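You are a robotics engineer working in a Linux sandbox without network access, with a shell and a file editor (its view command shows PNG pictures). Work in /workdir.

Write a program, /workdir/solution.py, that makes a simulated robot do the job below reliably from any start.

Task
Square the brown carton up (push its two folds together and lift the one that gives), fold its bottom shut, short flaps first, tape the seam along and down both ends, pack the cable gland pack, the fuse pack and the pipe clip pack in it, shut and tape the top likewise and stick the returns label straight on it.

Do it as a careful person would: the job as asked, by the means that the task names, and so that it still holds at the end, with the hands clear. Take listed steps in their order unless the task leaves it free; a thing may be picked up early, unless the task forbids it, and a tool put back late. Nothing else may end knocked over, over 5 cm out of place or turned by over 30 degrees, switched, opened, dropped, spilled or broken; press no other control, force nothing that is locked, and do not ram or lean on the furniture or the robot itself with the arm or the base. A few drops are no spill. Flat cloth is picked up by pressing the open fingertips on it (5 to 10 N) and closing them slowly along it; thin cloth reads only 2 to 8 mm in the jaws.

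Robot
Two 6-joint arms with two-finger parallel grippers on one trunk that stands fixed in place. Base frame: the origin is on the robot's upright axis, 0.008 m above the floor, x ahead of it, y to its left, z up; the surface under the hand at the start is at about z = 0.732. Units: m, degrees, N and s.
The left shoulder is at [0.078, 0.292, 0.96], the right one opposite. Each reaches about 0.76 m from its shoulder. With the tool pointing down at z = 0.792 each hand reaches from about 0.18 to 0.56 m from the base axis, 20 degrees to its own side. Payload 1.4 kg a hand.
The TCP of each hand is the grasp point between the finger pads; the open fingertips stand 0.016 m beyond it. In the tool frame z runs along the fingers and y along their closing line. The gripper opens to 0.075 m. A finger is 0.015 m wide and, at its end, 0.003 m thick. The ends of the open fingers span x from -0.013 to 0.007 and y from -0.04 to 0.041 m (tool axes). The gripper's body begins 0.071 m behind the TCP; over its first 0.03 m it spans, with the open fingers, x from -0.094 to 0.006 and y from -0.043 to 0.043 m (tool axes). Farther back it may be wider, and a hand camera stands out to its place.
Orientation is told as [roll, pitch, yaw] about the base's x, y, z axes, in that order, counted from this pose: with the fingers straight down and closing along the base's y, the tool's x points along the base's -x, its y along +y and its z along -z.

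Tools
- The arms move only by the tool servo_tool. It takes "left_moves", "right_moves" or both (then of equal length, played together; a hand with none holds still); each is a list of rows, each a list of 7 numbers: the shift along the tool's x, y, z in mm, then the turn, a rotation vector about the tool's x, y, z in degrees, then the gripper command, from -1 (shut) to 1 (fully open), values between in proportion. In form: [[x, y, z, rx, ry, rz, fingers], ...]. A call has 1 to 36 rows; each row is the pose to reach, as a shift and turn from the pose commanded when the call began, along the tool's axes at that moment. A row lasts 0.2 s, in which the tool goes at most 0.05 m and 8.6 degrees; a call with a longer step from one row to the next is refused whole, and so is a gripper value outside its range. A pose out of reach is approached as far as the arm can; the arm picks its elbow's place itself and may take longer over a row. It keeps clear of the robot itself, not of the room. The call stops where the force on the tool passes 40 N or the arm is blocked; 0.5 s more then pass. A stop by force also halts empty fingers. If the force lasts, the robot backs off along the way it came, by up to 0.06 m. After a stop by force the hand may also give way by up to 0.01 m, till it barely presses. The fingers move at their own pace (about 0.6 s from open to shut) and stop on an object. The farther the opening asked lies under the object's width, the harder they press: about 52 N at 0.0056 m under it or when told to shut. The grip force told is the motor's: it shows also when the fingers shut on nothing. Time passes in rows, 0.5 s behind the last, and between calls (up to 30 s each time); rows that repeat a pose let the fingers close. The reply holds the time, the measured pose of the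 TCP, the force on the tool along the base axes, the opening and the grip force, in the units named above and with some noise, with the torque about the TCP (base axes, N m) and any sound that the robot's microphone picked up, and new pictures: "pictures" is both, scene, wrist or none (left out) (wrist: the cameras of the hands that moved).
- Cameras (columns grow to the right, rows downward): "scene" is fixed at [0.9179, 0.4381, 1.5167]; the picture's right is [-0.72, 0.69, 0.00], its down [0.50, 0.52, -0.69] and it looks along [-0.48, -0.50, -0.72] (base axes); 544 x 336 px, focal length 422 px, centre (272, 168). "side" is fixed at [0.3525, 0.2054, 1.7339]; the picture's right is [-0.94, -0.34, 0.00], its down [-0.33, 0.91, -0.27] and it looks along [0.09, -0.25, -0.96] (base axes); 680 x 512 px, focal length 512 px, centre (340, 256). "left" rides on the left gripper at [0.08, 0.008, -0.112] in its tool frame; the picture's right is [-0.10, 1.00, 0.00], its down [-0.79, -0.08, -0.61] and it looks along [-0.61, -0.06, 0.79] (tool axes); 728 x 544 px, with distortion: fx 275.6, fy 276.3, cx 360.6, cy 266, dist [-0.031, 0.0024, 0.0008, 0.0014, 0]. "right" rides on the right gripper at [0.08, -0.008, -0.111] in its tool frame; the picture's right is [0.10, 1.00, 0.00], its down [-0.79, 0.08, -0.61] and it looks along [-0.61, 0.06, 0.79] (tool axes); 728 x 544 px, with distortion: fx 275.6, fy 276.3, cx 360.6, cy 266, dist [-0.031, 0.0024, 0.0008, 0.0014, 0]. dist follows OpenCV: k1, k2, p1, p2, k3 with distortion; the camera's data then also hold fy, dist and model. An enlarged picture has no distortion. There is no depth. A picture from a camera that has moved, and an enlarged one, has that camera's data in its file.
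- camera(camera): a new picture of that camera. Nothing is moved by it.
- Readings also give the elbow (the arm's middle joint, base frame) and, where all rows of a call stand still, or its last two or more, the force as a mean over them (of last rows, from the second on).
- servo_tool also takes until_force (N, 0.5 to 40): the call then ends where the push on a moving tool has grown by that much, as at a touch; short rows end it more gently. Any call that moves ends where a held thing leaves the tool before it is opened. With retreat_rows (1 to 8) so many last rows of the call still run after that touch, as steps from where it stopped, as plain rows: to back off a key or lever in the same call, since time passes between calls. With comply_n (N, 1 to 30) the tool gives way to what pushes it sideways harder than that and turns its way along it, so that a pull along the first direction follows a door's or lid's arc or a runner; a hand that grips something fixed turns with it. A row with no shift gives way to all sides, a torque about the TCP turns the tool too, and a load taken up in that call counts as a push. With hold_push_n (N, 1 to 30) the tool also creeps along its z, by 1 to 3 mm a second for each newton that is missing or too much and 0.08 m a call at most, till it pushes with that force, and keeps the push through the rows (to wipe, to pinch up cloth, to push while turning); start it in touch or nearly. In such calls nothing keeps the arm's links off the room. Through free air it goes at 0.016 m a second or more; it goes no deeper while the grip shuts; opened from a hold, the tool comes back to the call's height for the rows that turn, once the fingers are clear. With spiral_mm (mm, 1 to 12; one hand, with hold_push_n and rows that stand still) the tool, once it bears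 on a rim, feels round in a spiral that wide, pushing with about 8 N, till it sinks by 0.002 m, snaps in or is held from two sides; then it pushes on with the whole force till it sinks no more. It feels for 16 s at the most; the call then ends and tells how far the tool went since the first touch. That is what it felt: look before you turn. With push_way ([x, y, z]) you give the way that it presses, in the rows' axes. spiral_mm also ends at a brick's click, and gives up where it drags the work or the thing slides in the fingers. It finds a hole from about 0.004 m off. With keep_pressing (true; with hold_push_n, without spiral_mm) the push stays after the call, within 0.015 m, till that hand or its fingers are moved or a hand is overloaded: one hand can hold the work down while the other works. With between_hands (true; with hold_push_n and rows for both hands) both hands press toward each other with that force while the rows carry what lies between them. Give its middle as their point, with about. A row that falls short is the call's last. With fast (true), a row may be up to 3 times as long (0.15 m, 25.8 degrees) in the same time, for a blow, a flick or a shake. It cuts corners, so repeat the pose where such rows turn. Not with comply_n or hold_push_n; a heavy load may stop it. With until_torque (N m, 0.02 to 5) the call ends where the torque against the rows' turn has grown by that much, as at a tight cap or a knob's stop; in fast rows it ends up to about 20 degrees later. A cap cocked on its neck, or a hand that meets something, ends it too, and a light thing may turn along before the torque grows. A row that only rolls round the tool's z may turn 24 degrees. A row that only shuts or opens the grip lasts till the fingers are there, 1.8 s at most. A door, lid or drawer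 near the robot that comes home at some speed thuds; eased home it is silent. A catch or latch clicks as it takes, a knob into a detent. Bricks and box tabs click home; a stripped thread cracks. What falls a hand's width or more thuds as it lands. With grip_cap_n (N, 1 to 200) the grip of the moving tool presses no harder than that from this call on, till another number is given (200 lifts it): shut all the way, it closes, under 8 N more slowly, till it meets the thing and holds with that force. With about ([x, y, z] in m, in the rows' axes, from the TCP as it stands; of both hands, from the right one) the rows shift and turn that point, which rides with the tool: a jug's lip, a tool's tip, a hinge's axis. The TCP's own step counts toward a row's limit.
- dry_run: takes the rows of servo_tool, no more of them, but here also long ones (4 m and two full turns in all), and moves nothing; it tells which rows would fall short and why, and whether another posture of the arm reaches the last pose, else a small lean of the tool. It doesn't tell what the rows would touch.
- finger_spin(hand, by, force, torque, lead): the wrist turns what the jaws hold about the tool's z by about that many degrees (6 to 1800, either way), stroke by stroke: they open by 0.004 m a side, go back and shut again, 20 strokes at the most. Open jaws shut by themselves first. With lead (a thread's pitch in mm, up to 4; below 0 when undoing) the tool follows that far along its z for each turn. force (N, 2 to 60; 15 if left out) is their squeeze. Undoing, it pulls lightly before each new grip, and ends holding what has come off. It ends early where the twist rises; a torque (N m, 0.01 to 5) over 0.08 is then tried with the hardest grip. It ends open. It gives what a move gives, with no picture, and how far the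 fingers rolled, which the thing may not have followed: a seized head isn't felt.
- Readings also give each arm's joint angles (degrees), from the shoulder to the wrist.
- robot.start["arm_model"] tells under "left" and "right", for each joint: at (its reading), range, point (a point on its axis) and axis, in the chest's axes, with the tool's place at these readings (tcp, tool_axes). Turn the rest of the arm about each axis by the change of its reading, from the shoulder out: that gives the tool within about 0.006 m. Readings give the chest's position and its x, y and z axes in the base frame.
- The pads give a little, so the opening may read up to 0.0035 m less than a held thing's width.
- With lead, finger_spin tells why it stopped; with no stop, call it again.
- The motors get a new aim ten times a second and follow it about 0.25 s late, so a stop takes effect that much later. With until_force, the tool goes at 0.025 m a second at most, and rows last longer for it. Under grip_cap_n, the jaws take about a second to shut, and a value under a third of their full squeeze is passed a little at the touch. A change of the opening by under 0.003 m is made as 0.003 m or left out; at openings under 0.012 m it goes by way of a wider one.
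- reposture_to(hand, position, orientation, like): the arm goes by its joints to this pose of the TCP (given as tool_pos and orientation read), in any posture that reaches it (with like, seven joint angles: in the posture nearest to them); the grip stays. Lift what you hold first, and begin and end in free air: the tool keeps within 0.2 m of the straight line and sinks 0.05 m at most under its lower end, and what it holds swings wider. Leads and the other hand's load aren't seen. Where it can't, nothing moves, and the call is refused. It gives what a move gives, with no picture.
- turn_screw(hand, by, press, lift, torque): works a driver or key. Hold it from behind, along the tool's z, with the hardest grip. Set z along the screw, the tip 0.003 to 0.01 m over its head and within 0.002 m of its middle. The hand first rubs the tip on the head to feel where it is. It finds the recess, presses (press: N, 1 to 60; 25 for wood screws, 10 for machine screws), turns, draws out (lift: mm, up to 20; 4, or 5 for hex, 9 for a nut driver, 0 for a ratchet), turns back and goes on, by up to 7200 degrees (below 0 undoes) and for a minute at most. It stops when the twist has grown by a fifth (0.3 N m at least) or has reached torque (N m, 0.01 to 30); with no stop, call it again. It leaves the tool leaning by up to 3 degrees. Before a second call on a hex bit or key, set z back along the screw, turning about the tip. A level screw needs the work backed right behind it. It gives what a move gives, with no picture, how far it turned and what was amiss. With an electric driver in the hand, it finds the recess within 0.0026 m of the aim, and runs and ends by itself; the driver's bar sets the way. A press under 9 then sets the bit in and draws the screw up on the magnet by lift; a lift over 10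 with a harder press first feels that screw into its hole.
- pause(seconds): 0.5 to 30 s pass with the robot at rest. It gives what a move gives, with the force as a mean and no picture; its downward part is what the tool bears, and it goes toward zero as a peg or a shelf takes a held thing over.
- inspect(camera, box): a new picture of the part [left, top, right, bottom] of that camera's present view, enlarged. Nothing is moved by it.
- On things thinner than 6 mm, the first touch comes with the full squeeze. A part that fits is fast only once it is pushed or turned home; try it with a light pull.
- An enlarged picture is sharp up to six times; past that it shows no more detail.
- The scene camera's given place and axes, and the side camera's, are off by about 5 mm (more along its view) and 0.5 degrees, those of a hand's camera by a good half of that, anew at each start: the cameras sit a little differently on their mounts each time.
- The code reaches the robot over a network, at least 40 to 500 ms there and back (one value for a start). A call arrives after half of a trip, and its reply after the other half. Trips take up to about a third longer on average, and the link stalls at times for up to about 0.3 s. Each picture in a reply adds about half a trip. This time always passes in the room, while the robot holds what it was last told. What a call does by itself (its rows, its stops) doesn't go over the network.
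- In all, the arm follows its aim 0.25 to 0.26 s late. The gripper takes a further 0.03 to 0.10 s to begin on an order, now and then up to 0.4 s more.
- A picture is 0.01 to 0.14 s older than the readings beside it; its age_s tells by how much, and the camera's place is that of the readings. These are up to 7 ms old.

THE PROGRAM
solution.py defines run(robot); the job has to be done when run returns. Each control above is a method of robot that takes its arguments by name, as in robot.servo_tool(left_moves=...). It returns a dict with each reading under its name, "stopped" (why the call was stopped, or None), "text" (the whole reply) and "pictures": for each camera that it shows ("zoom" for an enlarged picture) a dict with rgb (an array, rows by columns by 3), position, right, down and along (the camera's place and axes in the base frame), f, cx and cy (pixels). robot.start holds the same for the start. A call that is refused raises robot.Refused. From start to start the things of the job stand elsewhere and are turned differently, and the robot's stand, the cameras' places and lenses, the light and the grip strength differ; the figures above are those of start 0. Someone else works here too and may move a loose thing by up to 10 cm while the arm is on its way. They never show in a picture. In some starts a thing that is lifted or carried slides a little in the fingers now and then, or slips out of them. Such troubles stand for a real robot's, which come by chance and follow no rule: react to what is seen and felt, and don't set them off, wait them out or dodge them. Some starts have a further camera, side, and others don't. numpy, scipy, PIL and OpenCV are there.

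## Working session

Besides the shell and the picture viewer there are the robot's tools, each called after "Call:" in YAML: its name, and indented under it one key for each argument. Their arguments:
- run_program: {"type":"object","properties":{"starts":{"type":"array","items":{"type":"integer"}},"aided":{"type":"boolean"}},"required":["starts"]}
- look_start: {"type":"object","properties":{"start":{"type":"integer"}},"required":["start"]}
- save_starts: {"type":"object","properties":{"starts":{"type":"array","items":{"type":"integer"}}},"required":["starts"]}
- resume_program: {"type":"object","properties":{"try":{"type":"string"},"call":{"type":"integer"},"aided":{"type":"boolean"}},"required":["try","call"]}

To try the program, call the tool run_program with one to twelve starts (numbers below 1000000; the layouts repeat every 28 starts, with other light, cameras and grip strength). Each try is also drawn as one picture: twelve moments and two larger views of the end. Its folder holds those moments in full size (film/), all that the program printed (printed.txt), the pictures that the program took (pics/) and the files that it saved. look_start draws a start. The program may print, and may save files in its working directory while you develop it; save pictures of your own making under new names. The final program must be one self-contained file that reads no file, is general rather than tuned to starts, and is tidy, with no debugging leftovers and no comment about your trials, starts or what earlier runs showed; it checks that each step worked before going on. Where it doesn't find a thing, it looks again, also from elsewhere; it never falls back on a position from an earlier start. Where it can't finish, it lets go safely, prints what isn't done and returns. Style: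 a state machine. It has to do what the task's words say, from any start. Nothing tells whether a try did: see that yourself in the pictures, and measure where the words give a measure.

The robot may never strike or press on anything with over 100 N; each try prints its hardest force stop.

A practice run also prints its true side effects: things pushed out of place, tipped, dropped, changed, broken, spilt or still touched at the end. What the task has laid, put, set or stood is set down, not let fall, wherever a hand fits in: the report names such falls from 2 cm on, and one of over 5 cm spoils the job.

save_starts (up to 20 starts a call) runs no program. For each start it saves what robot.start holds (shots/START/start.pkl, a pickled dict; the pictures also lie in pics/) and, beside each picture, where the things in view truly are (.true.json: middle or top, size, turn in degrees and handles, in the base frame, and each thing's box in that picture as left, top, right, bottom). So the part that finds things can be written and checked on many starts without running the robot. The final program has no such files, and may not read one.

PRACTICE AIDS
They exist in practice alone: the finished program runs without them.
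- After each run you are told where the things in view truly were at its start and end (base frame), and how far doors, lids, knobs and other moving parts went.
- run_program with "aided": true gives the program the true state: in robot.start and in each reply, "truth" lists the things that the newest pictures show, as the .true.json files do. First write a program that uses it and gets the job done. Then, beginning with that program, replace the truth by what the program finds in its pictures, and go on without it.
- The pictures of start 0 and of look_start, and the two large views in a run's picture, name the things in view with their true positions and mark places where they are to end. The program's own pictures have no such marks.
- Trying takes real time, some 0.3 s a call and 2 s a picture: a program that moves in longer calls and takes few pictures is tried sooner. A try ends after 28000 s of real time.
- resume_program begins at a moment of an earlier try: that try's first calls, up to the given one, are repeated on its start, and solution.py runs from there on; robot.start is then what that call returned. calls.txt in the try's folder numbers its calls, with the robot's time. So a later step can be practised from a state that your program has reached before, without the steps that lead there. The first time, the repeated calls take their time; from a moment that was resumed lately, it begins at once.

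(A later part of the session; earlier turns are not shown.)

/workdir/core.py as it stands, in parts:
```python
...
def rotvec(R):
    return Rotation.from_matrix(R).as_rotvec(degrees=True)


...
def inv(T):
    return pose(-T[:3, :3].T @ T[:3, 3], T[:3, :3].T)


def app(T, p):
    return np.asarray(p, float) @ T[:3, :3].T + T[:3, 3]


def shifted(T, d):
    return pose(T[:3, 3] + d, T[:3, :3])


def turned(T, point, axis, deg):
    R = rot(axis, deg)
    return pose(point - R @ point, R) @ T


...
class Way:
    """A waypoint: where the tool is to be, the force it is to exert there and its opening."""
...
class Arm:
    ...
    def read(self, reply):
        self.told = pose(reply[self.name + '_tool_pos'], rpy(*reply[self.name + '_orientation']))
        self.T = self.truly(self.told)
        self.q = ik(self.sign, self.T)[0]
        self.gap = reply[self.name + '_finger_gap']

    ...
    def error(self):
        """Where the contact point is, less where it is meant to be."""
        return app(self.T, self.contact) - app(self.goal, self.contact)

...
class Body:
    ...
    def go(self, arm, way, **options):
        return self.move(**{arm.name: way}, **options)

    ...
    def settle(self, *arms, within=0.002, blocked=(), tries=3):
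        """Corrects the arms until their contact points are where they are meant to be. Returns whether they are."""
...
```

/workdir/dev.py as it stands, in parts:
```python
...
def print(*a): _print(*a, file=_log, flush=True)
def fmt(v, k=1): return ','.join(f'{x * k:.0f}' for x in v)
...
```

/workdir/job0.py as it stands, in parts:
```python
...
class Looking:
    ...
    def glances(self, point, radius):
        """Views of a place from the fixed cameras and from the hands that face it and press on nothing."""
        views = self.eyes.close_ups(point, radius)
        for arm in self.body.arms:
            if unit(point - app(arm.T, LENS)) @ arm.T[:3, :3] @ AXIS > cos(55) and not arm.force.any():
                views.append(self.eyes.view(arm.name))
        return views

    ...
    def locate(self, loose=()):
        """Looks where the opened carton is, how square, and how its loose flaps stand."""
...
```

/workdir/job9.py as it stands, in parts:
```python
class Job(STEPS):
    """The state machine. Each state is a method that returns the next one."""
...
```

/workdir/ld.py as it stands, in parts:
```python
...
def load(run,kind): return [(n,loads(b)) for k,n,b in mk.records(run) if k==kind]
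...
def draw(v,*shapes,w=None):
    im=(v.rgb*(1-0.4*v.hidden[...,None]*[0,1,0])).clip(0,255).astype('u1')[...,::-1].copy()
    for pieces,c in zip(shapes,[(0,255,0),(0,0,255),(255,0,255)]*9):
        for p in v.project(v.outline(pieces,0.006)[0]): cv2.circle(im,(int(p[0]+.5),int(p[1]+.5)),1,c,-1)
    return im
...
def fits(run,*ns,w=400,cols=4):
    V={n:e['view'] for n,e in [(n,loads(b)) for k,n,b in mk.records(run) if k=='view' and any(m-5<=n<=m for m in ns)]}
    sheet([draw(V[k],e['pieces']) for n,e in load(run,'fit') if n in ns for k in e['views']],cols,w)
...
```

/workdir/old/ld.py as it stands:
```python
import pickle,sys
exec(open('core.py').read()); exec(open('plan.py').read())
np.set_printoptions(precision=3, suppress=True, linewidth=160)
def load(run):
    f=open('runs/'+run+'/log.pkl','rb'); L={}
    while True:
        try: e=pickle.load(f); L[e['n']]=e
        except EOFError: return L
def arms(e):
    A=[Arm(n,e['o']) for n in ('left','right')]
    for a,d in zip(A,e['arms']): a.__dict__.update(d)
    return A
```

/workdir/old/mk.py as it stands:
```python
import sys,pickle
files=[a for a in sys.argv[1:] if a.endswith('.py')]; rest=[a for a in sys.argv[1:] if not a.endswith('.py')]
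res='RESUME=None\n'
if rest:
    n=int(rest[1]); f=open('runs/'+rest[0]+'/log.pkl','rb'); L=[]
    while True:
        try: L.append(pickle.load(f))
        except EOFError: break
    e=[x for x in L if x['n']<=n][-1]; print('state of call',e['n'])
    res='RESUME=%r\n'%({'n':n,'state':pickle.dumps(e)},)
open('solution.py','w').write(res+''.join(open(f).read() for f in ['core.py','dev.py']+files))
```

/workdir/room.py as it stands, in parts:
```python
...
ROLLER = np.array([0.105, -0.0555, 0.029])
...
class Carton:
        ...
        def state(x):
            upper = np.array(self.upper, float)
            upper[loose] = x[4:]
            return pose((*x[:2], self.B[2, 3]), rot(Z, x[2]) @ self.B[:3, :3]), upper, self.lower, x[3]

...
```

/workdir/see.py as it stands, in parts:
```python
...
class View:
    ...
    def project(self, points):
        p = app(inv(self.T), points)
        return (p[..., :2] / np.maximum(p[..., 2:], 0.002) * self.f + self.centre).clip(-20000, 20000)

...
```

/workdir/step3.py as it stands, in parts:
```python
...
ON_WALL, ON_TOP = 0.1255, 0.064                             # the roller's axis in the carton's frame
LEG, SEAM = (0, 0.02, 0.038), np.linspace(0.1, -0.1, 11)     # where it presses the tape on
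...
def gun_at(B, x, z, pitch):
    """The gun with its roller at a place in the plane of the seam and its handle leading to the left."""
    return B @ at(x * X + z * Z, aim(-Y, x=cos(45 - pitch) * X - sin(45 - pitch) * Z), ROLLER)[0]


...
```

```bash
cd /workdir && ./lg 086_47 start_tape end e | cut -c1-7000
```

```text
= 211 start_tape 33s wall 87 bbf=90 fbf=90 lbf=90 rbf=90 @432,-142,866 y-46 t90 | ~ 213 hold ('1,0,4', '0,3,0', '557,-274,1015') ('560,-274,1013', 89) | 214 roll l-10,6,-13 r-2,-1,-3 w87 bb90 fb90 lb90 rb90 @432,-142,866 y-46 t90 | 215 l-10,6,-13 r3,0,3 | 216 l-9,6,-14 r-2,0,-0 | 217 l-9,5,-14 r-4,3,-2 | 218 l-8,6,-13 r-5,2,-2 | 219 l-8,6,-13 r-5,2,-2 | 220 l-8,5,-12 r-5,4,-1 | 221 l-8,5,-12 r-5,4,2 | 222 l-7,4,-11 r-9,6,-2 | 223 l-9,6,-13 r-8,3,-4 | 224 l-8,6,-12 r-8,4,-2 | 225 l-8,6,-12 r-7,4,-0 | 226 l-7,4,-12 r-4,8,1 rip | 227 l-9,6,-12 r-7,4,1 | 228 l-9,6,-12 r-8,5,-1 | 229 l-9,6,-12 r-7,5,-2 | 230 l-8,5,-12 r-5,8,1 rip | 231 l-9,6,-14 r-1,2,3 | 232 l-10,6,-14 r1,2,-2 | 233 l-10,6,-15 r3,0,0 | 234 l-10,6,-15 r-1,3,-0 | 235 l-10,6,-15 r0,-2,1 | 236 l-10,6,-15 r1,0,1 | 237 l-10,6,-15 r0,-1,0 | 238 l-10,6,-15 r1,-2,-1 | 239 l-10,6,-15 r1,-4,-1 w88 | 240 l-10,6,-15 r2,-3,-1 | 241 l-10,6,-15 r-3,2,-1 rip | 242 l-10,6,-15 r6,-5,-1 rip | 243 l-10,6,-15 r1,0,-1 rip | 244 withdraw l-2,2,-6 @433,-142,866 | = 245 finish_tape 113s wall 88 bbf=90 fbf=90 lbf=90 rbf=90 @433,-142,866 y-46 t90 | ~ 248 carton True 3 share 0.92 427,-141,865 y-45.6 c88 90,90,90,90 | 249 roll r-1,1,0 rip | 250 r0,-2,-1 rip | 251 r-1,-2,-1 | 252 r0,-2,-2 | 253 r0,-1,-1 | 254 r-3,3,-2 bt2 @434,-140,866 rip | 255 r2,0,-1 @434,-141,866 | 256 r1,0,-1 | 257 r-1,-1,-1 | 258 r-4,3,-2 | 259 r-1,4,-2 rip | 260 r3,-7,-1 | 261 r0,-4,-1 | 262 r0,-2,-1 | 263 r-3,2,-2 | 264 r-1,5,-2 w87 rip | 265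 r6,-5,-1 rip | 266 r0,-1,-1 | 267 r0,-1,-1 | 268 r0,-2,-1 | 269 r-3,3,-1 | 270 r-3,5,-1 rip | 271 r3,-5,-1 | 272 r0,-2,-1 | 273 r0,-1,-0 | 274 r-3,3,-1 | 275 r-2,3,-1 rip | 276 r6,1,0 | 277 r0,2,1 | 278 r-2,0,-2 | 279 r-2,-1,-1 | 280 r-2,1,1 | 281 r0,-1,1 | 283 finish_tape l0,3,-4 @432,-146,866 | 284 roll l-1,3,-4 r2,-6,5 @433,-146,866 y-45 rip | 285 l-1,3,-5 r3,-6,1 w88 rip | 286 l-1,3,-5 r3,-6,1 rip | 287 l0,2,-4 r-1,5,-4 | 288 l0,2,-4 r0,0,-1 | !SOUND 289 ['snap'] | 289 finish_tape r-3,3,1 w87 | 290 withdraw l-3,-2,2 @432,-146,866 | = 291 park_gun 201s wall 87 bbf=90 fbf=90 lbf=90 rbf=90 @432,-146,866 y-45 t90 | ~ 294 hold ('-4,0,-10', '0,-3,0', '400,-540,789') ('405,-541,790', 3) | 295 put r1,2,3 @376,-198,866 | 296 settle r1,0,1 | 297 put r2,-2,2 | 298 release r1,-2,0 | 299 grip r0,-2,-0 | 300 release r-3,3,-1 | ~ 301 tape gun True 1 share 0.97 ('425,-527', 39) ('402,-552,768', 39.0) | = 301 turn_over 222s wall 87 lbf=90 rbf=90 @376,-198,866 y-45 t90 | = 301 turn 222s wall 87 lbf=90 rbf=90 @376,-198,866 y-45 t90 | ~ 304 carton True 3 share 0.80 427,-144,865 y-44.7 c93 0,0,0,0 | 307 settle l-1,1,-2 r0,1,-2 bb90 fb90 @432,-146,866 | 308 l0,-2,1 | 309 l0,-2,2 | 310 lead l-1,0,-2 r0,0,-4 w88 @433,-146,866 | 311 l-1,0,-3 r-1,1,-4 @430,-147,866 y-44 | 312 l0,0,-2 r-2,2,-4 @422,-150,866 y-41 | 313 l0,-1,-1 r-1,2,-1 @400,-180,868 y-43 t176 | 314 l-2,-6,4 r0,0,-1 @452,-130,871 y-47 | 315 l-4,-4,-2 r-2,1,-3 @454,-126,820 t179 | 316 l-2,-1,-3 r-1,1,-5 @454,-126,818 t180 | 317 l-3,0,-6 r-1,0,-5 w87 @453,-126,818 | 318 l-2,1,-4 r-2,2,-0 | = 320 turn 250s wall 87 fbf=90 lbf=90 rbf=90 @451,-123,895 y-47 t180 | ~ 324 carton True 4 share 0.86 448,-124,817 y-46.8 c92 0,0,0,0 | 327 settle l1,0,0 | 328 lead l-1,0,-2 r-1,-1,-5 @452,-124,818 | 329 l-1,-1,-1 r-2,0,-5 w88 bb90 @449,-125,818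 y-46 | 330 l1,-1,-1 r-3,1,-5 @448,-126,818 | 331 l0,-2,0 r-3,2,-2 @416,-160,828 y-47 t64 | 332 l-4,-5,-0 r-3,2,-1 w87 @424,-151,829 y-49 t68 | 333 l-2,-5,4 r0,2,-1 @436,-140,793 t90 | 334 l-3,-2,-0 r-2,1,-4 @434,-139,792 | 335 l-2,2,-4 r-2,1,-6 @433,-138,792 | 336 l-2,4,-4 r-3,3,0 | = 338 turn 278s wall 87 bbf=90 rbf=90 @433,-138,792 y-49 t90 | ~ 342 carton True 4 share 0.86 427,-137,791 y-49.0 c93 0,0,0,0 | = 342 take_pack 281s wall 87 bbf=90 rbf=90 @433,-138,792 y-49 t90 | ~ 346 cable gland pack True 3 share 1.00 ('328,148', 98) ('333,147,759', -81.0) | 347 fetch l-1,4,-2 fb90 lb90 | 348 settle l-1,1,-1 | 349 fetch l-4,5,-2 | 350 settle l4,-1,2 | 351 grip l4,-3,2 | 352 fetch l0,0,1 | ~ 353 hold ('-5,0,-2', '0,0,0', '328,151,773') ('331,149,776', 1) | = 353 stow_pack 292s wall 87 bbf=90 fbf=90 lbf=90 @433,-138,792 y-49 t90 | ~ 357 carton True 4 share 0.81 427,-137,791 y-49.2 c93 0,0,0,0 | ~ 360 hold ('0,0,0', '0,0,0', '471,-164,974') ('469,-168,976', 30) | 361 stow_pack l-4,-2,-8 rb90 | 362 settle l0,-2,1 | 363 l0,0,-7 | 364 stow_pack l1,1,-3 | 365 settle l0,4,-3 | 366 l1,-1,0 | 367 stow_pack l-2,1,1 lb90 | 368 settle l-1,0,-2 | 369 stow_pack l-3,2,-7 @432,-138,792 | 370 l-3,2,-7 | 371 grip l-2,0,-7 @434,-139,792 y-50 | 372 stow_pack l-1,-1,-9 @434,-140,792 | ~ 377 carton True 3 share 0.82 427,-138,791 y-49.9 c93 0,0,0,0 | = 377 take_pack 326s wall 87 bbf=90 fbf=90 rbf=90 @434,-140,792 y-50 t90 | ~ 381 pipe clip pack True 3 share 0.91 ('379,308', 50) ('387,307,758', -129.0) | 382 fetch l0,3,2 | 383 settle l0,1,0 | 384 fetch l-2,1,1 | 385 settle l3,0,2 | 386 grip l3,0,1 | 387 fetch l3,0,2 | ~ 388 hold ('-1,0,-6', '0,-1,0', '383,310,771') ('387,305,776', 0) | = 388 stow_pack 337s wall 87 bbf=90 rbf=90 @434,-140,792 y-50 t90 | ~ 391 carton True 3 share 0.84 428,-138,791 y-49.9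 c93 0,0,0,0 | ~ 394 hold ('-2,0,-1', '0,4,0', '446,-196,966') ('445,-198,969', 28) | 395 stow_pack l-2,-1,-6 fb90 | 396 settle l0,-2,-4 | 397 l-1,0,-8 | 398 stow_pack l-2,1,-4 | 399 settle l-1,1,-2 | 400 l1,-1,6 | 401 stow_pack l-1,1,2 lb90 | 402 settle l0,0,-4 | 403 l-1,2,-2 | 404 stow_pack l-2,5,-6 | 405 l-1,4,-7 | 406 grip l0,2,-5 @436,-138,792 y-49 | 407 stow_pack l2,2,-8 | ~ 412 carton True 3 share 0.84 430,-137,791 y-49.1 c93 0,0,0,0 | = 412 take_pack 373s wall 87 bbf=90 fbf=90 rbf=90 @436,-138,792 y-49 t90 | ~ 416 fuse pack True 3 share 0.79 ('441,125', 39) ('450,123,749', -141.0) | 417 fetch l-1,2,-1 lb90 | 418 settle l2,0,-1 | 419 l0,0,-2 | 420 l-2,1,-1 | 421 fetch l-2,2,1 | 422 settle l0,0,0 | 423 grip l1,0,0 | 424 fetch l-1,2,-1 | ~ 425 hold ('1,0,-8', '0,-1,0', '443,130,759') ('447,125,764', 1) | = 425 stow_pack 385s wall 87 fbf=90 lbf=90 @436,-138,792 y-49 t90 | ~ 428 carton True 3 share 0.82 430,-137,791 y-49.2 c93 0,0,0,0 | ~ 431 hold ('-1,0,-3', '0,-1,0', '476,-187,953') ('475,-188,958', 27) | 432 stow_pack l-2,-2,-6 bb90 rb90 | 433 settle l-2,0,-11 | 434 l1,1,1 | 435 stow_pack l1,1,4 | 436 settle l0,0,2 | 437 l-1,0,1 | 438 stow_pack l-2,0,-2 lb90 | 439 settle l-1,0,-1 | 440 stow_pack l-3,3,-4 | 441 l-3,3,-5 | 442 grip l-2,2,-5 | 443 stow_pack l-1,1,-13 | ~ 448 carton True 3 share 0.85 430,-137,791 y-49.2 c93 0,0,0,0 | = 448 take_pack 420s wall 87 bbf=90 fbf=90 rbf=90 @436,-138,792 y-49 t90 | = 448 fold_short_flaps 420s wall 87 bbf=90 fbf=90 rbf=90 @436,-138,792 y-49 t90 | = end 448 420s wall 87 bbf=90 fbf=90 rbf=90 @436,-138,792 y-49 t90
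```

```bash
cd /workdir; cat > x1.py <<'E'
def tape(self):
    body, B, R, gun = self.body, self.locate(), self.right, self.room.gun
    V = [(-8,4),(8,-4),(-8,-4),(8,4),(0,4),(0,-4),(-16,0),(16,0),(-8,0),(0,2),(0,-2),(0,0),(8,0)]
    for x in SEAM[3:]:
        out = []
        for lat, tilt in list(V):
            G = shifted(gun_at(B, x, ON_TOP, -18), lat / 1000 * B[:3, 1]); T = turned(G, app(G, ROLLER), B[:3, 0], tilt) @ gun.held
            body.go(R, [shifted(R.goal, 0.006 * Z), shifted(T, 0.006 * Z)], speed=0.04); body.settle(R, tries=1)
            body.go(R, [T, Way(T, -4 * Z)], speed=0.03, rest=1)
            e = B[:3, :3].T @ R.error(); w = B[:3, :3].T @ rotvec(R.T[:3, :3] @ R.goal[:3, :3].T)
            out.append('%d/%d(%s;%.1f)' % (lat, tilt, fmt(e, 1000), w[0]))
            if 'rip' in body.heard:
                V.remove((lat, tilt)); out.append('RIP'); break
        print('~', round(x, 2), ' '.join(out))
        if out[-1] != 'RIP': break
    self.glances(B[:3, 3], 0.2)
Job.tape = tape
E
python3 mk.py 086_start47 finish_tape as=tape x1.py
```

```text
resume 086_start47 245
```

Call:
resume_program:
  try: "086_start47"
  call: 245
  aided: true

```text
start 47: the program ran to its end; ended at 590 s after 112 calls; force stops 0; side effects: pk gun is still touched; picture: runs/087_start47/film.png
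truly, at the start (base frame, m): brown carton middle [0.483, -0.108, 0.741], turned -93.0 degrees; cable gland pack middle [0.333, 0.147, 0.759], turned -81.0 degrees; brown carton inside top [0.438, -0.106, 0.818], turned -93.0 degrees; fuse pack middle [0.45, 0.123, 0.749], turned -141.0 degrees; pipe clip pack middle [0.387, 0.307, 0.758], turned -129.0 degrees; returns label middle [0.557, 0.201, 0.814], turned -91.0 degrees; brown carton left bottom flap middle [0.399, -0.069, 0.747], turned to 0.0 degrees (shut 90.0, open 0.0); brown carton front bottom flap middle [0.394, -0.104, 0.741], turned to 0.0 degrees (shut 90.0, open 0.0); brown carton back bottom flap middle [0.387, -0.254, 0.75], turned to 0.0 degrees (shut 90.0, open 0.0); brown carton left wall middle [0.484, -0.073, 0.747], turned to 2.0 degrees (shut 90.0, open 0.0); brown carton right bottom flap middle [0.389, -0.289, 0.744], turned to -0.0 degrees (shut 90.0, open 0.0); brown carton back wall middle [0.476, -0.258, 0.75], turned to 178.0 degrees (shut 90.0, open 0.0); brown carton right wall middle [0.474, -0.293, 0.744], turned to 2.0 degrees (shut 90.0, open 0.0); brown carton left top flap middle [0.569, -0.077, 0.747], turned to 0.0 degrees (shut 90.0, open 0.0); brown carton front top flap middle [0.571, -0.112, 0.741], turned to 0.0 degrees (shut 90.0, open 0.0); brown carton back top flap middle [0.565, -0.262, 0.75], turned to 0.0 degrees (shut 90.0, open 0.0)
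truly, at the end (base frame, m): brown carton middle [0.375, -0.193, 0.866], turned -46.0 degrees; cable gland pack middle [0.333, 0.147, 0.759], turned -81.0 degrees; brown carton inside top [0.43, -0.14, 0.91], turned -46.0 degrees; fuse pack middle [0.45, 0.123, 0.749], turned -141.0 degrees; pipe clip pack middle [0.387, 0.307, 0.758], turned -129.0 degrees; returns label middle [0.557, 0.201, 0.814], turned -91.0 degrees; blue tape gun middle [0.361, -0.07, 1.079], turned -56.0 degrees; brown carton left bottom flap middle [0.38, -0.09, 0.912], turned to 90.0 degrees (shut 90.0, open 0.0); brown carton back bottom flap middle [0.462, -0.117, 0.916], turned to 90.3 degrees (shut 90.0, open 0.0); brown carton front bottom flap middle [0.403, -0.167, 0.916], turned to 90.3 degrees (shut 90.0, open 0.0); brown carton left wall middle [0.355, -0.062, 0.866], turned to 87.5 degrees (shut 90.0, open 0.0); brown carton back wall middle [0.49, -0.091, 0.866], turned to 92.5 degrees (shut 90.0, open 0.0); brown carton right bottom flap middle [0.485, -0.194, 0.912], turned to 90.0 degrees (shut 90.0, open 0.0); brown carton left top flap middle [0.355, -0.062, 0.781], turned to -0.0 degrees (shut 90.0, open 0.0); brown carton right wall middle [0.511, -0.222, 0.866], turned to 87.5 degrees (shut 90.0, open 0.0); brown carton back top flap middle [0.489, -0.091, 0.777], turned to 0.8 degrees (shut 90.0, open 0.0)
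truly, parts that move: brown carton left bottom flap turns from 90 (shut) to 0 (open) degrees: 0 at the start, 0 to 90 on the way, 90 at the end; brown carton front bottom flap turns from 90 (shut) to 0 (open) degrees: 0 at the start, 0 to 90.3 on the way, 90.3 at the end; brown carton back bottom flap turns from 90 (shut) to 0 (open) degrees: 0 at the start, 0 to 90.3 on the way, 90.3 at the end; brown carton left wall turns from 90 (shut) to 0 (open) degrees: 2 at the start, 2 to 87.5 on the way, 87.5 at the end; brown carton right bottom flap turns from 90 (shut) to 0 (open) degrees: -0 at the start, -0 to 90 on the way, 90 at the end; brown carton back wall turns from 90 (shut) to 0 (open) degrees: 178 at the start, 92.5 to 178 on the way, 92.5 at the end; brown carton right wall turns from 90 (shut) to 0 (open) degrees: 2 at the start, 2 to 87.5 on the way, 87.5 at the end; brown carton left top flap turns from 90 (shut) to 0 (open) degrees: 0 at the start, 0 to 0 on the way, -0 at the end
```

```bash
cd /workdir && grep "^[~!=]" runs/087_start47/log.txt | cut -c1-400
```

```text
= 245 tape 99s wall 88 bbf=90 fbf=90 lbf=90 rbf=90 @433,-142,866 y-46 t90
~ 248 carton True 3 share 0.90 427,-141,865 y-45.6 c88 90,90,90,90 # wall 88 bbf=90 fbf=90 lbf=90 rbf=90 @433,-142,866 y-46 t90
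~ 0.04 -8/4(-1,1,-1;-0.0) 8/-4(0,-0,-0;-0.3) RIP
~ 0.02 -8/4(-1,-1,-0;-0.1) -8/-4(-1,-2,-0;-0.0) 8/4(-0,0,-1;0.1) RIP
~ 0.0 -8/4(-1,-1,-0;0.0) -8/-4(-2,-1,0;-0.1) 0/4(-1,-2,-1;-0.4) 0/-4(-0,-1,-0;-0.1) -16/0(-2,-1,-0;-0.0) 16/0(-0,1,-0;0.0) RIP
~ -0.02 -8/4(-1,-2,-0;-0.2) -8/-4(-1,1,-0;-0.1) 0/4(-2,0,-1;-0.1) 0/-4(-2,1,-0;-0.2) RIP
~ -0.04 -8/4(-0,-1,-1;-0.3) -8/-4(-2,-0,-0;0.0) 0/4(-1,0,-0;0.2) -16/0(-2,1,-0;-0.2) -8/0(-3,2,-0;-0.1) 0/2(-1,-1,-0;-0.1) 0/-2(0,1,-0;-0.1) RIP
~ -0.06 -8/4(-1,-2,-0;-0.1) -8/-4(-2,-0,0;0.1) 0/4(-0,-2,0;-0.1) -16/0(-4,3,-0;0.3) -8/0(-2,-2,-0;0.1) 0/2(-2,-2,0;-0.3) 0/0(-2,1,-0;-0.3) 8/0(1,-3,0;-0.0) RIP
~ -0.08 -8/4(-1,0,-0;0.0) -8/-4(-1,2,-0;0.2) 0/4(-1,-2,0;-0.2) -16/0(-2,2,-0;0.0) -8/0(-3,4,0;0.1) 0/2(-2,-0,-0;-0.1) 0/0(-1,0,0;-0.3)
= end 357 281s wall 88 bbf=90 fbf=90 lbf=90 rbf=90 @432,-142,866 y-46 t90
```

```bash
cd /workdir && grep -n "ROLLER\b" room.py | head -5; grep -n "def gun_pieces\|^GUN\|^def disc" -A7 room.py | head -50; python3 -c "
exec(open('ld.py').read())
V=[(n,e) for n,e in load('087_start47','view')]; job=state('087_start47','tape')['job']; g=job.room.gun; o=[]
for n,e in V[-3:]+[x for x in load('086_start47','view') if x[0]==213]:
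    v=e['view']; T=e['arms'][1].T@inv(g.held); print(n,e['camera'])
    if e['camera']=='left': continue
    im=draw(v,[app(T,p) for p in g.pieces]) if e['camera']=='right' else v.rgb.clip(0,255).astype('u1')[...,::-1].copy(); c=v.project(app(T,[ROLLER]))[0].astype(int); k=4 if e['camera']!='right' else 2; r=200//k
    im=cv2.resize(cv2.getRectSubPix(im,(2*r,2*r),(c[0]-.5,c[1]-.5)),None,fx=k,fy=k,interpolation=cv2.INTER_CUBIC)
    for p in v.project(app(T,[ROLLER+d*Z for d in (-.025,0,.025)])): cv2.circle(im,tuple(((p-c+r+.5)*k).astype(int)),3,(0,0,255),-1)
    o.append(im)
cv2.imwrite('v/m.png',np.hstack(o))"
```

```text
71:ROLLER = np.array([0.105, -0.0555, 0.029])
76:GUN = Load(4.3, [0, -0.01, 0.029], ROLLER,
5:def disc(radius, middle):
6-    return np.array([(radius * cos(a), radius * sin(a), 0) for a in range(0, 360, 18)]) + middle
7-
8-
9-class Thing:
10-    """Something that stands on the table: the pieces of it that show a colour, the box that encloses it,
11-    and the stretch of table and the turns in which it is looked for."""
12-
--
76:GUN = Load(4.3, [0, -0.01, 0.029], ROLLER,
77-           np.array([(0.03 * cos(a), 0.009 + 0.03 * sin(a), 0.029, 0.031) for a in range(0, 360, 60)]
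78-                    + [(0.07, -0.04, 0.029, 0.028), (0.092, -0.05, 0.015, 0.016), (0.092, -0.05, 0.043, 0.016)]
79-                    + [(x, -0.02, 0.029, 0.018) for x in (-0.08, -0.11, -0.14, -0.17)]), 0.022, 0.05, 200)
80-
81-
82-def pack_load(size):
83-    radius = size[2] / 2
355 scene
356 side
357 left
213 right
```

View /workdir/v/m.png

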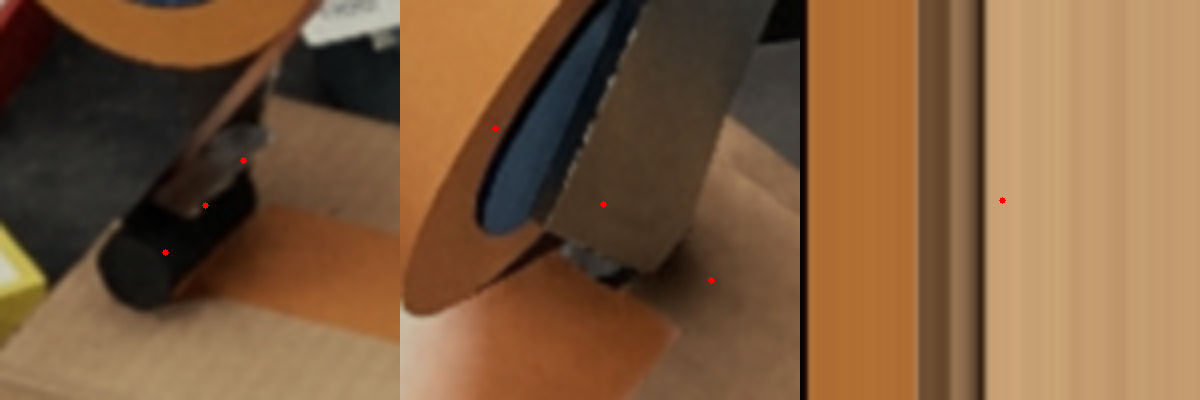

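```bash
cd /workdir && grep "hold" runs/076_start47/log.txt | tail -2; cat see.py | sed -n 1,260p; sed -n 9,135p room.py; python3 -c "
exec(open('ld.py').read()); fits('086_start47',213,294,w=600,cols=2)"
```

```text
# ---------------------------------------------------------------- pictures

SHELF = np.array([(x, y, 0.87, 0.03) for x in (0.0, 0.04, 0.08) for y in np.linspace(-0.38, 0.38, 22)])
TABLE_COLOUR, CARD_COLOUR = np.array([63.0, 60, 55]), np.array([185.0, 150, 108])


def grid(low, high, step, z):
    x, y = np.meshgrid(*(np.arange(a, b + step / 2, step) for a, b in zip(low[:2], high[:2])))
    return np.stack([x, y, np.full(x.shape, z)], -1)


def ramp(value, low, high):
    return np.clip((value - low) / (high - low), 0, 1)


def sample(image, px, outside=0):
    px = np.asarray(px, np.float32)
    return cv2.remap(image, px[..., 0], px[..., 1], cv2.INTER_LINEAR, borderValue=outside)


class View:
    """A picture without distortion and colour cast, the pose of its camera, and which parts are hidden."""

    def __init__(self, picture, gains=(1, 1, 1), tint=0):
        self.f = np.array([picture['f'], picture.get('fy', picture['f'])])
        self.centre = np.array([picture['cx'], picture['cy']]) - 0.5
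        self.T = pose(picture['position'], aim(picture['along'], x=picture['right']))
        rgb = np.asarray(picture['rgb'], np.float32)
        if picture.get('dist') is not None:
            K = np.eye(3)
            K[:2] = np.column_stack([np.diag(self.f), self.centre])
            rgb = cv2.undistort(rgb + 1, K, np.array(picture['dist'], float)) - 1
        self.hidden = cv2.dilate(np.uint8(rgb.max(-1) < 0), np.ones((5, 5)))
        self.gains, self.tint = np.float32(gains), tint
        self.rgb = cv2.GaussianBlur(rgb.clip(0), (0, 0), 0.7) * self.gains
        self.colours = {}

    def balance(self, card=None):
        """Evens out brightness and colour cast, by the table or better by a patch of the carton. Returns
        the gains that do it and how brown the table looks then."""
        table = self.rgb[self.mask([cuboid((0.5, 1.0, 0), (0.55, 0, 0.74))]) > self.hidden]
        patch = self.rgb[self.mask([] if card is None else [card]) > self.hidden]
        if len(table) > 500:
            table = table[table.sum(1).argsort()[len(table) // 6:len(table) // 2]].mean(0)
            gains = CARD_COLOUR / np.median(patch, 0) if len(patch) > 100 else np.sqrt(TABLE_COLOUR / table)
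            gains = np.float32(gains * TABLE_COLOUR.sum() / (gains @ table))
            self.gains, self.tint = self.gains * gains, max(0, (gains * table) @ [1, 0, -1])
            self.rgb, self.colours = self.rgb * gains, {}
        return self.gains, self.tint

    def hide(self, balls):
        p = app(inv(self.T), balls[:, :3])
        sizes = self.f[0] * balls[:, 3] * np.linalg.norm(p, axis=1) ** 0.5 / p[:, 2].clip(0.01) ** 1.5
        for px, size, depth, radius in zip(self.project(balls[:, :3]), sizes, p[:, 2], balls[:, 3]):
            if depth > 1.5 * radius:
                cv2.circle(self.hidden, (int(px[0]), int(px[1])), int(size) + 1, 1, -1)

    def colour(self, name):
        """How much each pixel is of a colour, from 0 to 1. The white label of a pack counts with its colour."""
        if name not in self.colours:
            r, g, b = np.moveaxis(np.log(self.rgb + 6), -1, 0)
            warm, dull = r - g, g - b
            strong = ramp(np.ptp(self.rgb, axis=-1), 12, 24)
            red = ramp(warm, 0.35, 0.6) * ramp(warm - dull, 0.1, 0.3)
            yellow = ramp(dull - 2 * warm.clip(0), 0.12, 0.3) * ramp(dull, 0.25, 0.4) * ramp(warm, -0.2, -0.1)
            like = {'red': lambda: strong * red,
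                    'yellow': lambda: strong * yellow,
                    'green': lambda: strong * ramp(-warm, 0.15, 0.35) * ramp(dull, 0, 0.12),
                    'blue': lambda: strong * ramp(b - r, 0.3, 0.55) * ramp(-dull, 0.05, 0.15),
                    'brown': lambda: (ramp(self.rgb[..., 0] - self.rgb[..., 2] - self.tint, 6, 20) * (1 - red) * (1 - yellow)
                                      * ramp(r - b, 0.26, 0.4) * ramp(warm, 0.02, 0.1)),
                    'orange': lambda: strong * ramp(r - b, 0.2, 1.4),
                    'white': lambda: ramp(self.rgb.min(-1), 120, 180) * (1 - ramp(np.abs(r - b), 0.15, 0.3)),
                    'light': lambda: g / 6}[name]().astype(np.float32)
            if name in ('red', 'yellow', 'green'):
                patches = cv2.morphologyEx(np.uint8(like > 0.5), cv2.MORPH_CLOSE, np.ones((5, 5)))
                filled = np.zeros_like(like)
                for patch in cv2.findContours(patches, cv2.RETR_EXTERNAL, cv2.CHAIN_APPROX_SIMPLE)[0]:
                    cv2.fillConvexPoly(filled, cv2.convexHull(patch), 1)
                like = np.maximum(like, filled * ramp(self.rgb.min(-1), 70, 100))
            self.colours[name] = like
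        return self.colours[name]

    def read(self, colour, points):
        """How much of a colour shows at rows of points, and which of them are in sight."""
        px = self.project(points)
        seen = sample(self.hidden, px, 1) == 0
        return sample(self.colour(colour), px) * seen, seen

    def project(self, points):
        p = app(inv(self.T), points)
        return (p[..., :2] / np.maximum(p[..., 2:], 0.002) * self.f + self.centre).clip(-20000, 20000)

    def rays(self, px):
        """The directions, in the camera's axes, in which it sees pixels."""
        xy = (px - self.centre) / self.f
        return np.concatenate([xy, np.ones_like(xy[..., :1])], -1)

    def mask(self, pieces):
        """Where convex pieces lie in the picture."""
        mask = np.zeros(self.hidden.shape, np.uint8)
        for piece in pieces:
            cv2.fillConvexPoly(mask, cv2.convexHull(self.project(piece).round().astype(np.int32)), 1)
        return mask

    def outline(self, pieces, step):
        """Points on the outline of convex pieces, their outward normals in the picture, and the corners
        they lie between."""
        corners = np.concatenate(pieces)
        px = self.project(corners)
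        ahead = app(inv(self.T), corners)[:, 2] > 0.02
        first, found, hulls = 0, [], []
        for piece in pieces:
            hull = first + cv2.convexHull(px[first:first + len(piece)].astype(np.float32), returnPoints=False)[:, 0]
            first += len(piece)
            hulls.append(px[hull])
            for i, j in zip(hull, np.roll(hull, -1)):
                count = round(np.linalg.norm(corners[i] - corners[j]) / step - 0.2) * int(ahead[i] and ahead[j])
                found += [(i, j, (k + 0.5) / count) for k in range(count)]
        i, j, t = np.reshape(found, (-1, 3)).T
        i, j, t = i.astype(int), j.astype(int), t[:, None]

        def outward(a, b):
            return (b - a)[:, ::-1] * [1, -1] / (np.linalg.norm(b - a, axis=1, keepdims=True) + 1e-9)

        points, normals = corners[i] * (1 - t) + corners[j] * t, outward(px[i], px[j])
        beside = self.project(points) + np.multiply.outer([0.4, 3], normals)
        free = np.ones(len(points), bool)
        for hull in hulls:
            sides = outward(hull, np.roll(hull, -1, 0))
            free &= ((beside @ sides.T - dot(hull, sides)).max(-1) > 0).all(0)
        return points[free], normals[free], np.column_stack([i, j])[free]

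    def edges(self, pieces, colour, reach):
        """Looks across the outline for where the thing's colour ends. Returns the rays to these places,
        the corners they belong between, and how many places could be looked at."""
        points, normals, ends = self.outline(pieces, 0.006)
        if not len(points):
            return np.zeros((0, 3)), ends, 0
        px = self.project(points)
        half = int(reach * self.f[0] / np.linalg.norm(points.mean(0) - self.T[:3, 3])) + 6
        lines = px[:, None] + np.arange(-half, half + 1)[:, None] * normals[:, None]
        hidden = sample(self.hidden, lines, 1) > 0
        seen = ~hidden[:, half - 3:half + 4].any(1)
        drop = cv2.filter2D(sample(self.colour(colour), lines), -1, np.array([[1, 1, 1, 0, -1, -1, -1]]) / 3)
        drop[cv2.dilate(np.uint8(hidden), np.ones((1, 7))) > 0] = 0
        best = 4 + (drop - 0.2 * np.abs(np.linspace(-1, 1, 2 * half + 1)))[:, 4:-4].argmax(1)
        rows = np.arange(len(px))
        near = best[:, None] + np.arange(-2, 3)
        change = np.abs(np.gradient(sample(self.rgb, lines), axis=1)).sum(-1)[rows[:, None], near] ** 4 + 1e-9
        offset = (change * near).sum(1) / change.sum(1) - half
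        good = seen & (drop[rows, best] > 0.3)
        return self.rays(px + offset[:, None] * normals)[good], ends[good], seen.sum()


def misses(camera, corners, rays, ends):
    """How far rays from a camera pass by the edges between corners."""
    a, b = np.moveaxis(app(inv(camera), corners)[ends], 1, 0)
    normal = cross(a, b)
    return (dot(normal, rays) / np.linalg.norm(normal, axis=1) / np.linalg.norm(rays, axis=1)
            * np.linalg.norm(a + b, axis=1) / 2)


def fit(views, shape, colour, guess, spread, reaches=(0.016, 0.008, 0.004)):
    """Adjusts the numbers that a shape depends on until its outline lies on what the views show.
    Returns them with the share of the outline that agrees."""
    x = guess = np.array(guess, float)
    for reach in reaches:
        pieces = shape(x)
        found = [view.edges(pieces, colour, reach) for view in views]

        def off(x):
            corners = np.concatenate(shape(x))
            return np.concatenate([misses(view.T, corners, *seen[:2]) for view, seen in zip(views, found)])

        x = least_squares(lambda x: np.r_[np.arcsinh(off(x) * 6 / reach), (x - guess) / spread], x,
                          x_scale=spread, max_nfev=8).x
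    return x, (np.abs(off(x)) < 0.65 * reach).sum() / max(30, sum(seen[2] for seen in found))


def place(x, z):
    return pose((x[0], x[1], z), rot(Z, x[2]))


def search(views, pieces, colour, middle, radius, step, yaws):
    """Tries places round a middle. Returns how well the best of them suits the views, and its x, y and yaw."""
    spots = grid(middle - radius, middle + radius, step, middle[2]).reshape(-1, 1, 3)
    best = (-1, 0, 0, 0)
    for yaw in yaws:
        total, count = np.zeros(len(spots)), np.zeros(len(spots))
        placed = [app(pose(middle, rot(Z, yaw)), piece) for piece in pieces]
        for view in views:
            points, normals, _ = view.outline(placed, 1.2 * step)
            if len(points):
                across = 0.75 * step * normals @ view.T[:3, :2].T
                (inner, a), (outer, b) = (view.read(colour, points + d + spots - middle) for d in (-across, across))
                total += ((inner - outer) * (a & b)).sum(1)
                count += (a & b).sum(1)
        score = total / np.maximum(count, 0.6 * count.max() + 5)
        best = max(best, (score.max(), *spots[score.argmax(), 0, :2], yaw))
    return best[0], np.array(best[1:])


def patches(views, colour, low, high, z, size, count=3):
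    """The places at a height where most views show a patch of a colour and size."""
    spots = grid(np.subtract(low, size), np.add(high, size), 0.01, z)
    amount, seen = np.sum([view.read(colour, spots) for view in views], 0)
    share = amount / np.maximum(seen, 1 + len(views) / 6)
    share = cv2.GaussianBlur(share, (0, 0), 25 * size) - cv2.GaussianBlur(share, (0, 0), 70 * size)
    share[((spots[..., :2] < low) | (spots[..., :2] > high)).any(-1)] = -1
    found, top = [], share.max()
    while len(found) < count and share.max() > max(0.01, 0.5 * top):
        found.append(spots.reshape(-1, 3)[share.argmax()])
        share[np.linalg.norm(spots - found[-1], axis=-1) < 0.8 * size] = -1
    return found


class Eyes:
    """The cameras, with what is known about their colour cast and how they sit on their mounts."""

    def __init__(self, body):
        self.body = body
        pictures = body.robot.start['pictures']
        self.fixed = {name: dict(pictures[name], rgb=np.shape(pictures[name]['rgb']))
                      for name in ('scene', 'side') if name in pictures}
        self.tones = {name: () for name in pictures}
        self.mounts = {name: pose() for name in pictures}

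    def view(self, camera, box=None):
        if box is None:
            picture = self.body.take(self.body.robot.camera(camera=camera))['pictures'][camera]
        else:
            picture = self.body.take(self.body.robot.inspect(camera=camera, box=box))['pictures']['zoom']
        view = View(picture, *self.tones[camera])
        for arm in self.body.arms:
            if arm.name == camera:
                view.T = arm.T @ inv(arm.told) @ view.T
        view.T = view.T @ self.mounts[camera]
        for arm in self.body.arms:
            view.hide(arm.balls(arm.q))
        view.hide(SHELF)
        return view

    def close_up(self, camera, point, radius):
        """An enlarged view of a place from a fixed camera, or None if it lies outside its picture."""
        data = self.fixed[camera]
        way = np.subtract(point, data['position'])
        scale = data['f'] / (way @ data['along'])
        middle = np.array([data['cx'] + scale * (way @ data['right']), data['cy'] + scale * (way @ data['down'])])
        low, high = (np.clip(middle + s * scale * radius, 0, data['rgb'][1::-1]).astype(int) for s in (-1, 1))
        return self.view(camera, [*low.tolist(), *high.tolist()]) if (high - low > scale * radius).all() else None

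    def close_ups(self, point, radius):
        return [view for view in (self.close_up(camera, point, radius) for camera in self.fixed) if view]
class Thing:
    """Something that stands on the table: the pieces of it that show a colour, the box that encloses it,
    and the stretch of table and the turns in which it is looked for."""

    def __init__(self, name, colour, pieces, size, middle, region, yaws, load=None):
        self.name, self.colour, self.pieces, self.region, self.yaws = name, colour, pieces, region, yaws
        self.size, self.middle, self.load = np.array(size), np.array([*middle, size[2] / 2]), load
        self.T = self.held = None

    def burden(self, arm, held):
        """Tells an arm that it holds the thing, with the tool at this pose in the thing's frame."""
        H, load = inv(held), self.load
        arm.carry(load.weight, app(H, load.middle), app(H, load.contact), np.column_stack([app(H, load.balls[:, :3]), load.balls[:, 3]]))
        return arm

    def find_hold(self, view, tool):
        """Between the jaws the thing can have slid and swung. Returns the tool's pose in its frame, or None."""
        def hold(x):
            return self.held @ pose(x[:3], rot(Y, x[3]))

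        x, share = max((fit([view], lambda x: [app(tool @ inv(hold(x)), piece) for piece in self.pieces], self.colour, guess,
                            (0.02, 0.002, 0.02, 10), (0.016, 0.008, 0.004, 0.002))
                        for guess in [np.zeros(4), *np.diag([0.02, 0, -0.02, 15])[[0, 2, 3]], *np.diag([-0.02, 0, 0, -15])[[0, 3]]]),
                       key=lambda found: found[1])
        return hold(x * [1, 0, 1, 1]) if share > 0.5 else None

    def block(self, T=None):
        return Block(self.T if T is None else T, self.size, self.middle)

    def refine(self, views, z, guess, reaches=(0.016, 0.008, 0.004)):
        x, share = fit(views, lambda x: [app(place(x, z), piece) for piece in self.pieces], self.colour, guess,
                       (0.02, 0.02, 10), reaches)
        return share, place(x, z)

    def candidates(self, views, z, region):
        corners = np.concatenate(self.pieces)
        extent = np.sqrt(np.ptp(corners[:, 0]) * np.ptp(corners[:, 1]))
        step = 0.02 if extent > 0.2 else 0.008
        spots = patches(views, self.colour, *region, z + min(0.08, 0.9 * corners[:, 2].max()), extent)
        radius = 5 * step + np.linalg.norm(self.middle[:2]) * 1.5
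        return sorted((search(views, self.pieces, self.colour, np.array([*spot[:2], z]), radius, step, self.yaws)
                       for spot in spots), key=lambda found: -found[0])

    def find(self, views, z, enough=0.55):
        """Looks for the thing where it was last, then anywhere. Returns whether it was found."""
        tries = []
        if self.T is not None:
            tries.append(self.refine(views, z, [*self.T[:2, 3], heading(self.T[:, 0])]))
        if not tries or tries[0][0] < 0.8:
            tries += [self.refine(views, z, x) for _, x in self.candidates(views, z, self.region)[:1]]
        share, T = max(tries, key=lambda found: found[0], default=(0, None))
        if share > enough:
            self.T = T
        return share > enough


LEFT_PART, MIDDLE_PART = ((0.1, -0.25), (0.9, 0.65)), ((0.25, -0.45), (0.7, 0.2))
RIGHT_PART, BACK_PART = ((0.1, -0.85), (0.85, -0.2)), ((0.45, -0.5), (1.0, 0.45))
FLAT = pose((0, 0, 0.0066), rot(X, 90))
LABEL_HEIGHT = 0.0755
HUB, HANDLE = disc(0.0365, (-0.001, 0.009, 0.054)), cuboid((0.126, 0.02, 0.029), (-0.125, -0.02, 0.03))
SLANT = pose(R=rot(X, -29.5))
ROLLER = np.array([0.105, -0.0555, 0.029])

# What matters in carrying a thing: its weight and middle, its working point, balls that enclose it, its width
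# between the jaws, and how wide they open and how hard they grip for it.
Load = namedtuple('Load', 'weight middle contact balls width gap force')
GUN = Load(4.3, [0, -0.01, 0.029], ROLLER,
           np.array([(0.03 * cos(a), 0.009 + 0.03 * sin(a), 0.029, 0.031) for a in range(0, 360, 60)]
                    + [(0.07, -0.04, 0.029, 0.028), (0.092, -0.05, 0.015, 0.016), (0.092, -0.05, 0.043, 0.016)]
                    + [(x, -0.02, 0.029, 0.018) for x in (-0.08, -0.11, -0.14, -0.17)]), 0.022, 0.05, 200)


def pack_load(size):
    radius = size[2] / 2
    balls = [(x, y, radius, radius) for x in np.linspace(-1, 1, 4) * (size[0] / 2 - 0.7 * radius)
             for y in np.array([-1, 1]) * (size[1] / 2 - 0.7 * radius)]
    return Load(1.0, radius * Z, radius * Z, np.array(balls), size[1], OPEN, 25)


class Room:
    """The table and what stands on it."""

    def __init__(self):
        self.z, self.edge = 0.74, None
        self.flat = Thing('carton', 'brown', carton_pieces(FLAT, corner=2), (0.37, 0.25, 0.013), (0, 0),
                          MIDDLE_PART, range(-170, 1, 10))
        self.gun = Thing('tape gun', 'blue', [HUB, HANDLE], (0.307, 0.125, 0.058), (-0.038, -0.003),
                         RIGHT_PART, range(-64, 65, 8), GUN)
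        self.label = Thing('returns label', 'white', [cuboid((0.076, 0.114, 0.0002), (0, 0, LABEL_HEIGHT))],
                           (0.12, 0.118, 0.075), (0, 0.026), LEFT_PART, range(-180, 0, 10))
        self.leaflet = Thing('leaflet', 'white', [app(SLANT, cuboid((0.42, 0.002, 0.303), (0, 0, 0.1515)))],
                             (0.42, 0.193, 0.265), (0, 0.0965), BACK_PART, range(-140, -39, 5))
        self.packs = [Thing(name, colour, [cuboid(size, (0, 0, size[2] / 2))], size, (0, 0), LEFT_PART, range(0, 180, 12), pack_load(size))
                      for name, colour, size in (('cable gland pack', 'yellow', (0.1, 0.054, 0.04)),
                                                 ('pipe clip pack', 'red', (0.095, 0.05, 0.038)),
                                                 ('fuse pack', 'green', (0.078, 0.054, 0.02)))]

    def around(self, *without):
        """What the arms have to keep clear of, apart from the carton."""
        blocks = [Block(pose((0.5, 0, self.z - 0.1)), (2, 3, 0.2)),
                  Block(self.leaflet.T @ SLANT, (0.42, 0.1, 0.31), (0, 0.05, 0.155))]
        if self.label not in without:
            blocks.append(Block(self.label.T, (0.076, 0.114, 0.002), (0, 0, LABEL_HEIGHT)))
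        loose = [thing for thing in [self.gun] + self.packs if thing not in without and thing.T is not None and thing.held is None]
        return blocks + [thing.block() for thing in [self.label] + loose]

    def find_edge(self, views):
        """Finds the table's front edge, as a frame whose x points onto the table."""
        spots = grid((0, -0.7), (0.8, 0.6), 0.005, self.z)
        light, seen = np.moveaxis([view.read('light', spots) for view in views], 1, 0)
        light = np.ma.median(np.ma.masked_array(light, seen == 0), 0).filled(np.nan).astype(np.float32)
        light[self.flat.block().distance(spots) < 0.01] = np.nan
        lines, middle = grid((-0.3, -0.4), (-0.11, 0.55), 0.005, 0), self.flat.T[:3, 3]
        best = (0, -0.15, 0)
        for turn in range(-45, 46):
            outer, inner = (sample(light, (app(pose(middle, rot(Z, turn)), lines + d * X) - spots[0, 0]) / 0.005, np.nan)
                            for d in (-0.01, 0.01))
            score = np.nansum(np.clip(outer - inner, -0.04, 0.04), 0)
            best = max(best, (score.max(), lines[0, score.argmax(), 0], turn))
        self.edge = pose(middle, rot(Z, best[2])) @ pose(best[1] * X)

    def inset(self, points):
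        """How far points are from the table's front edge."""
        return app(inv(self.edge), points)[..., 0]
```

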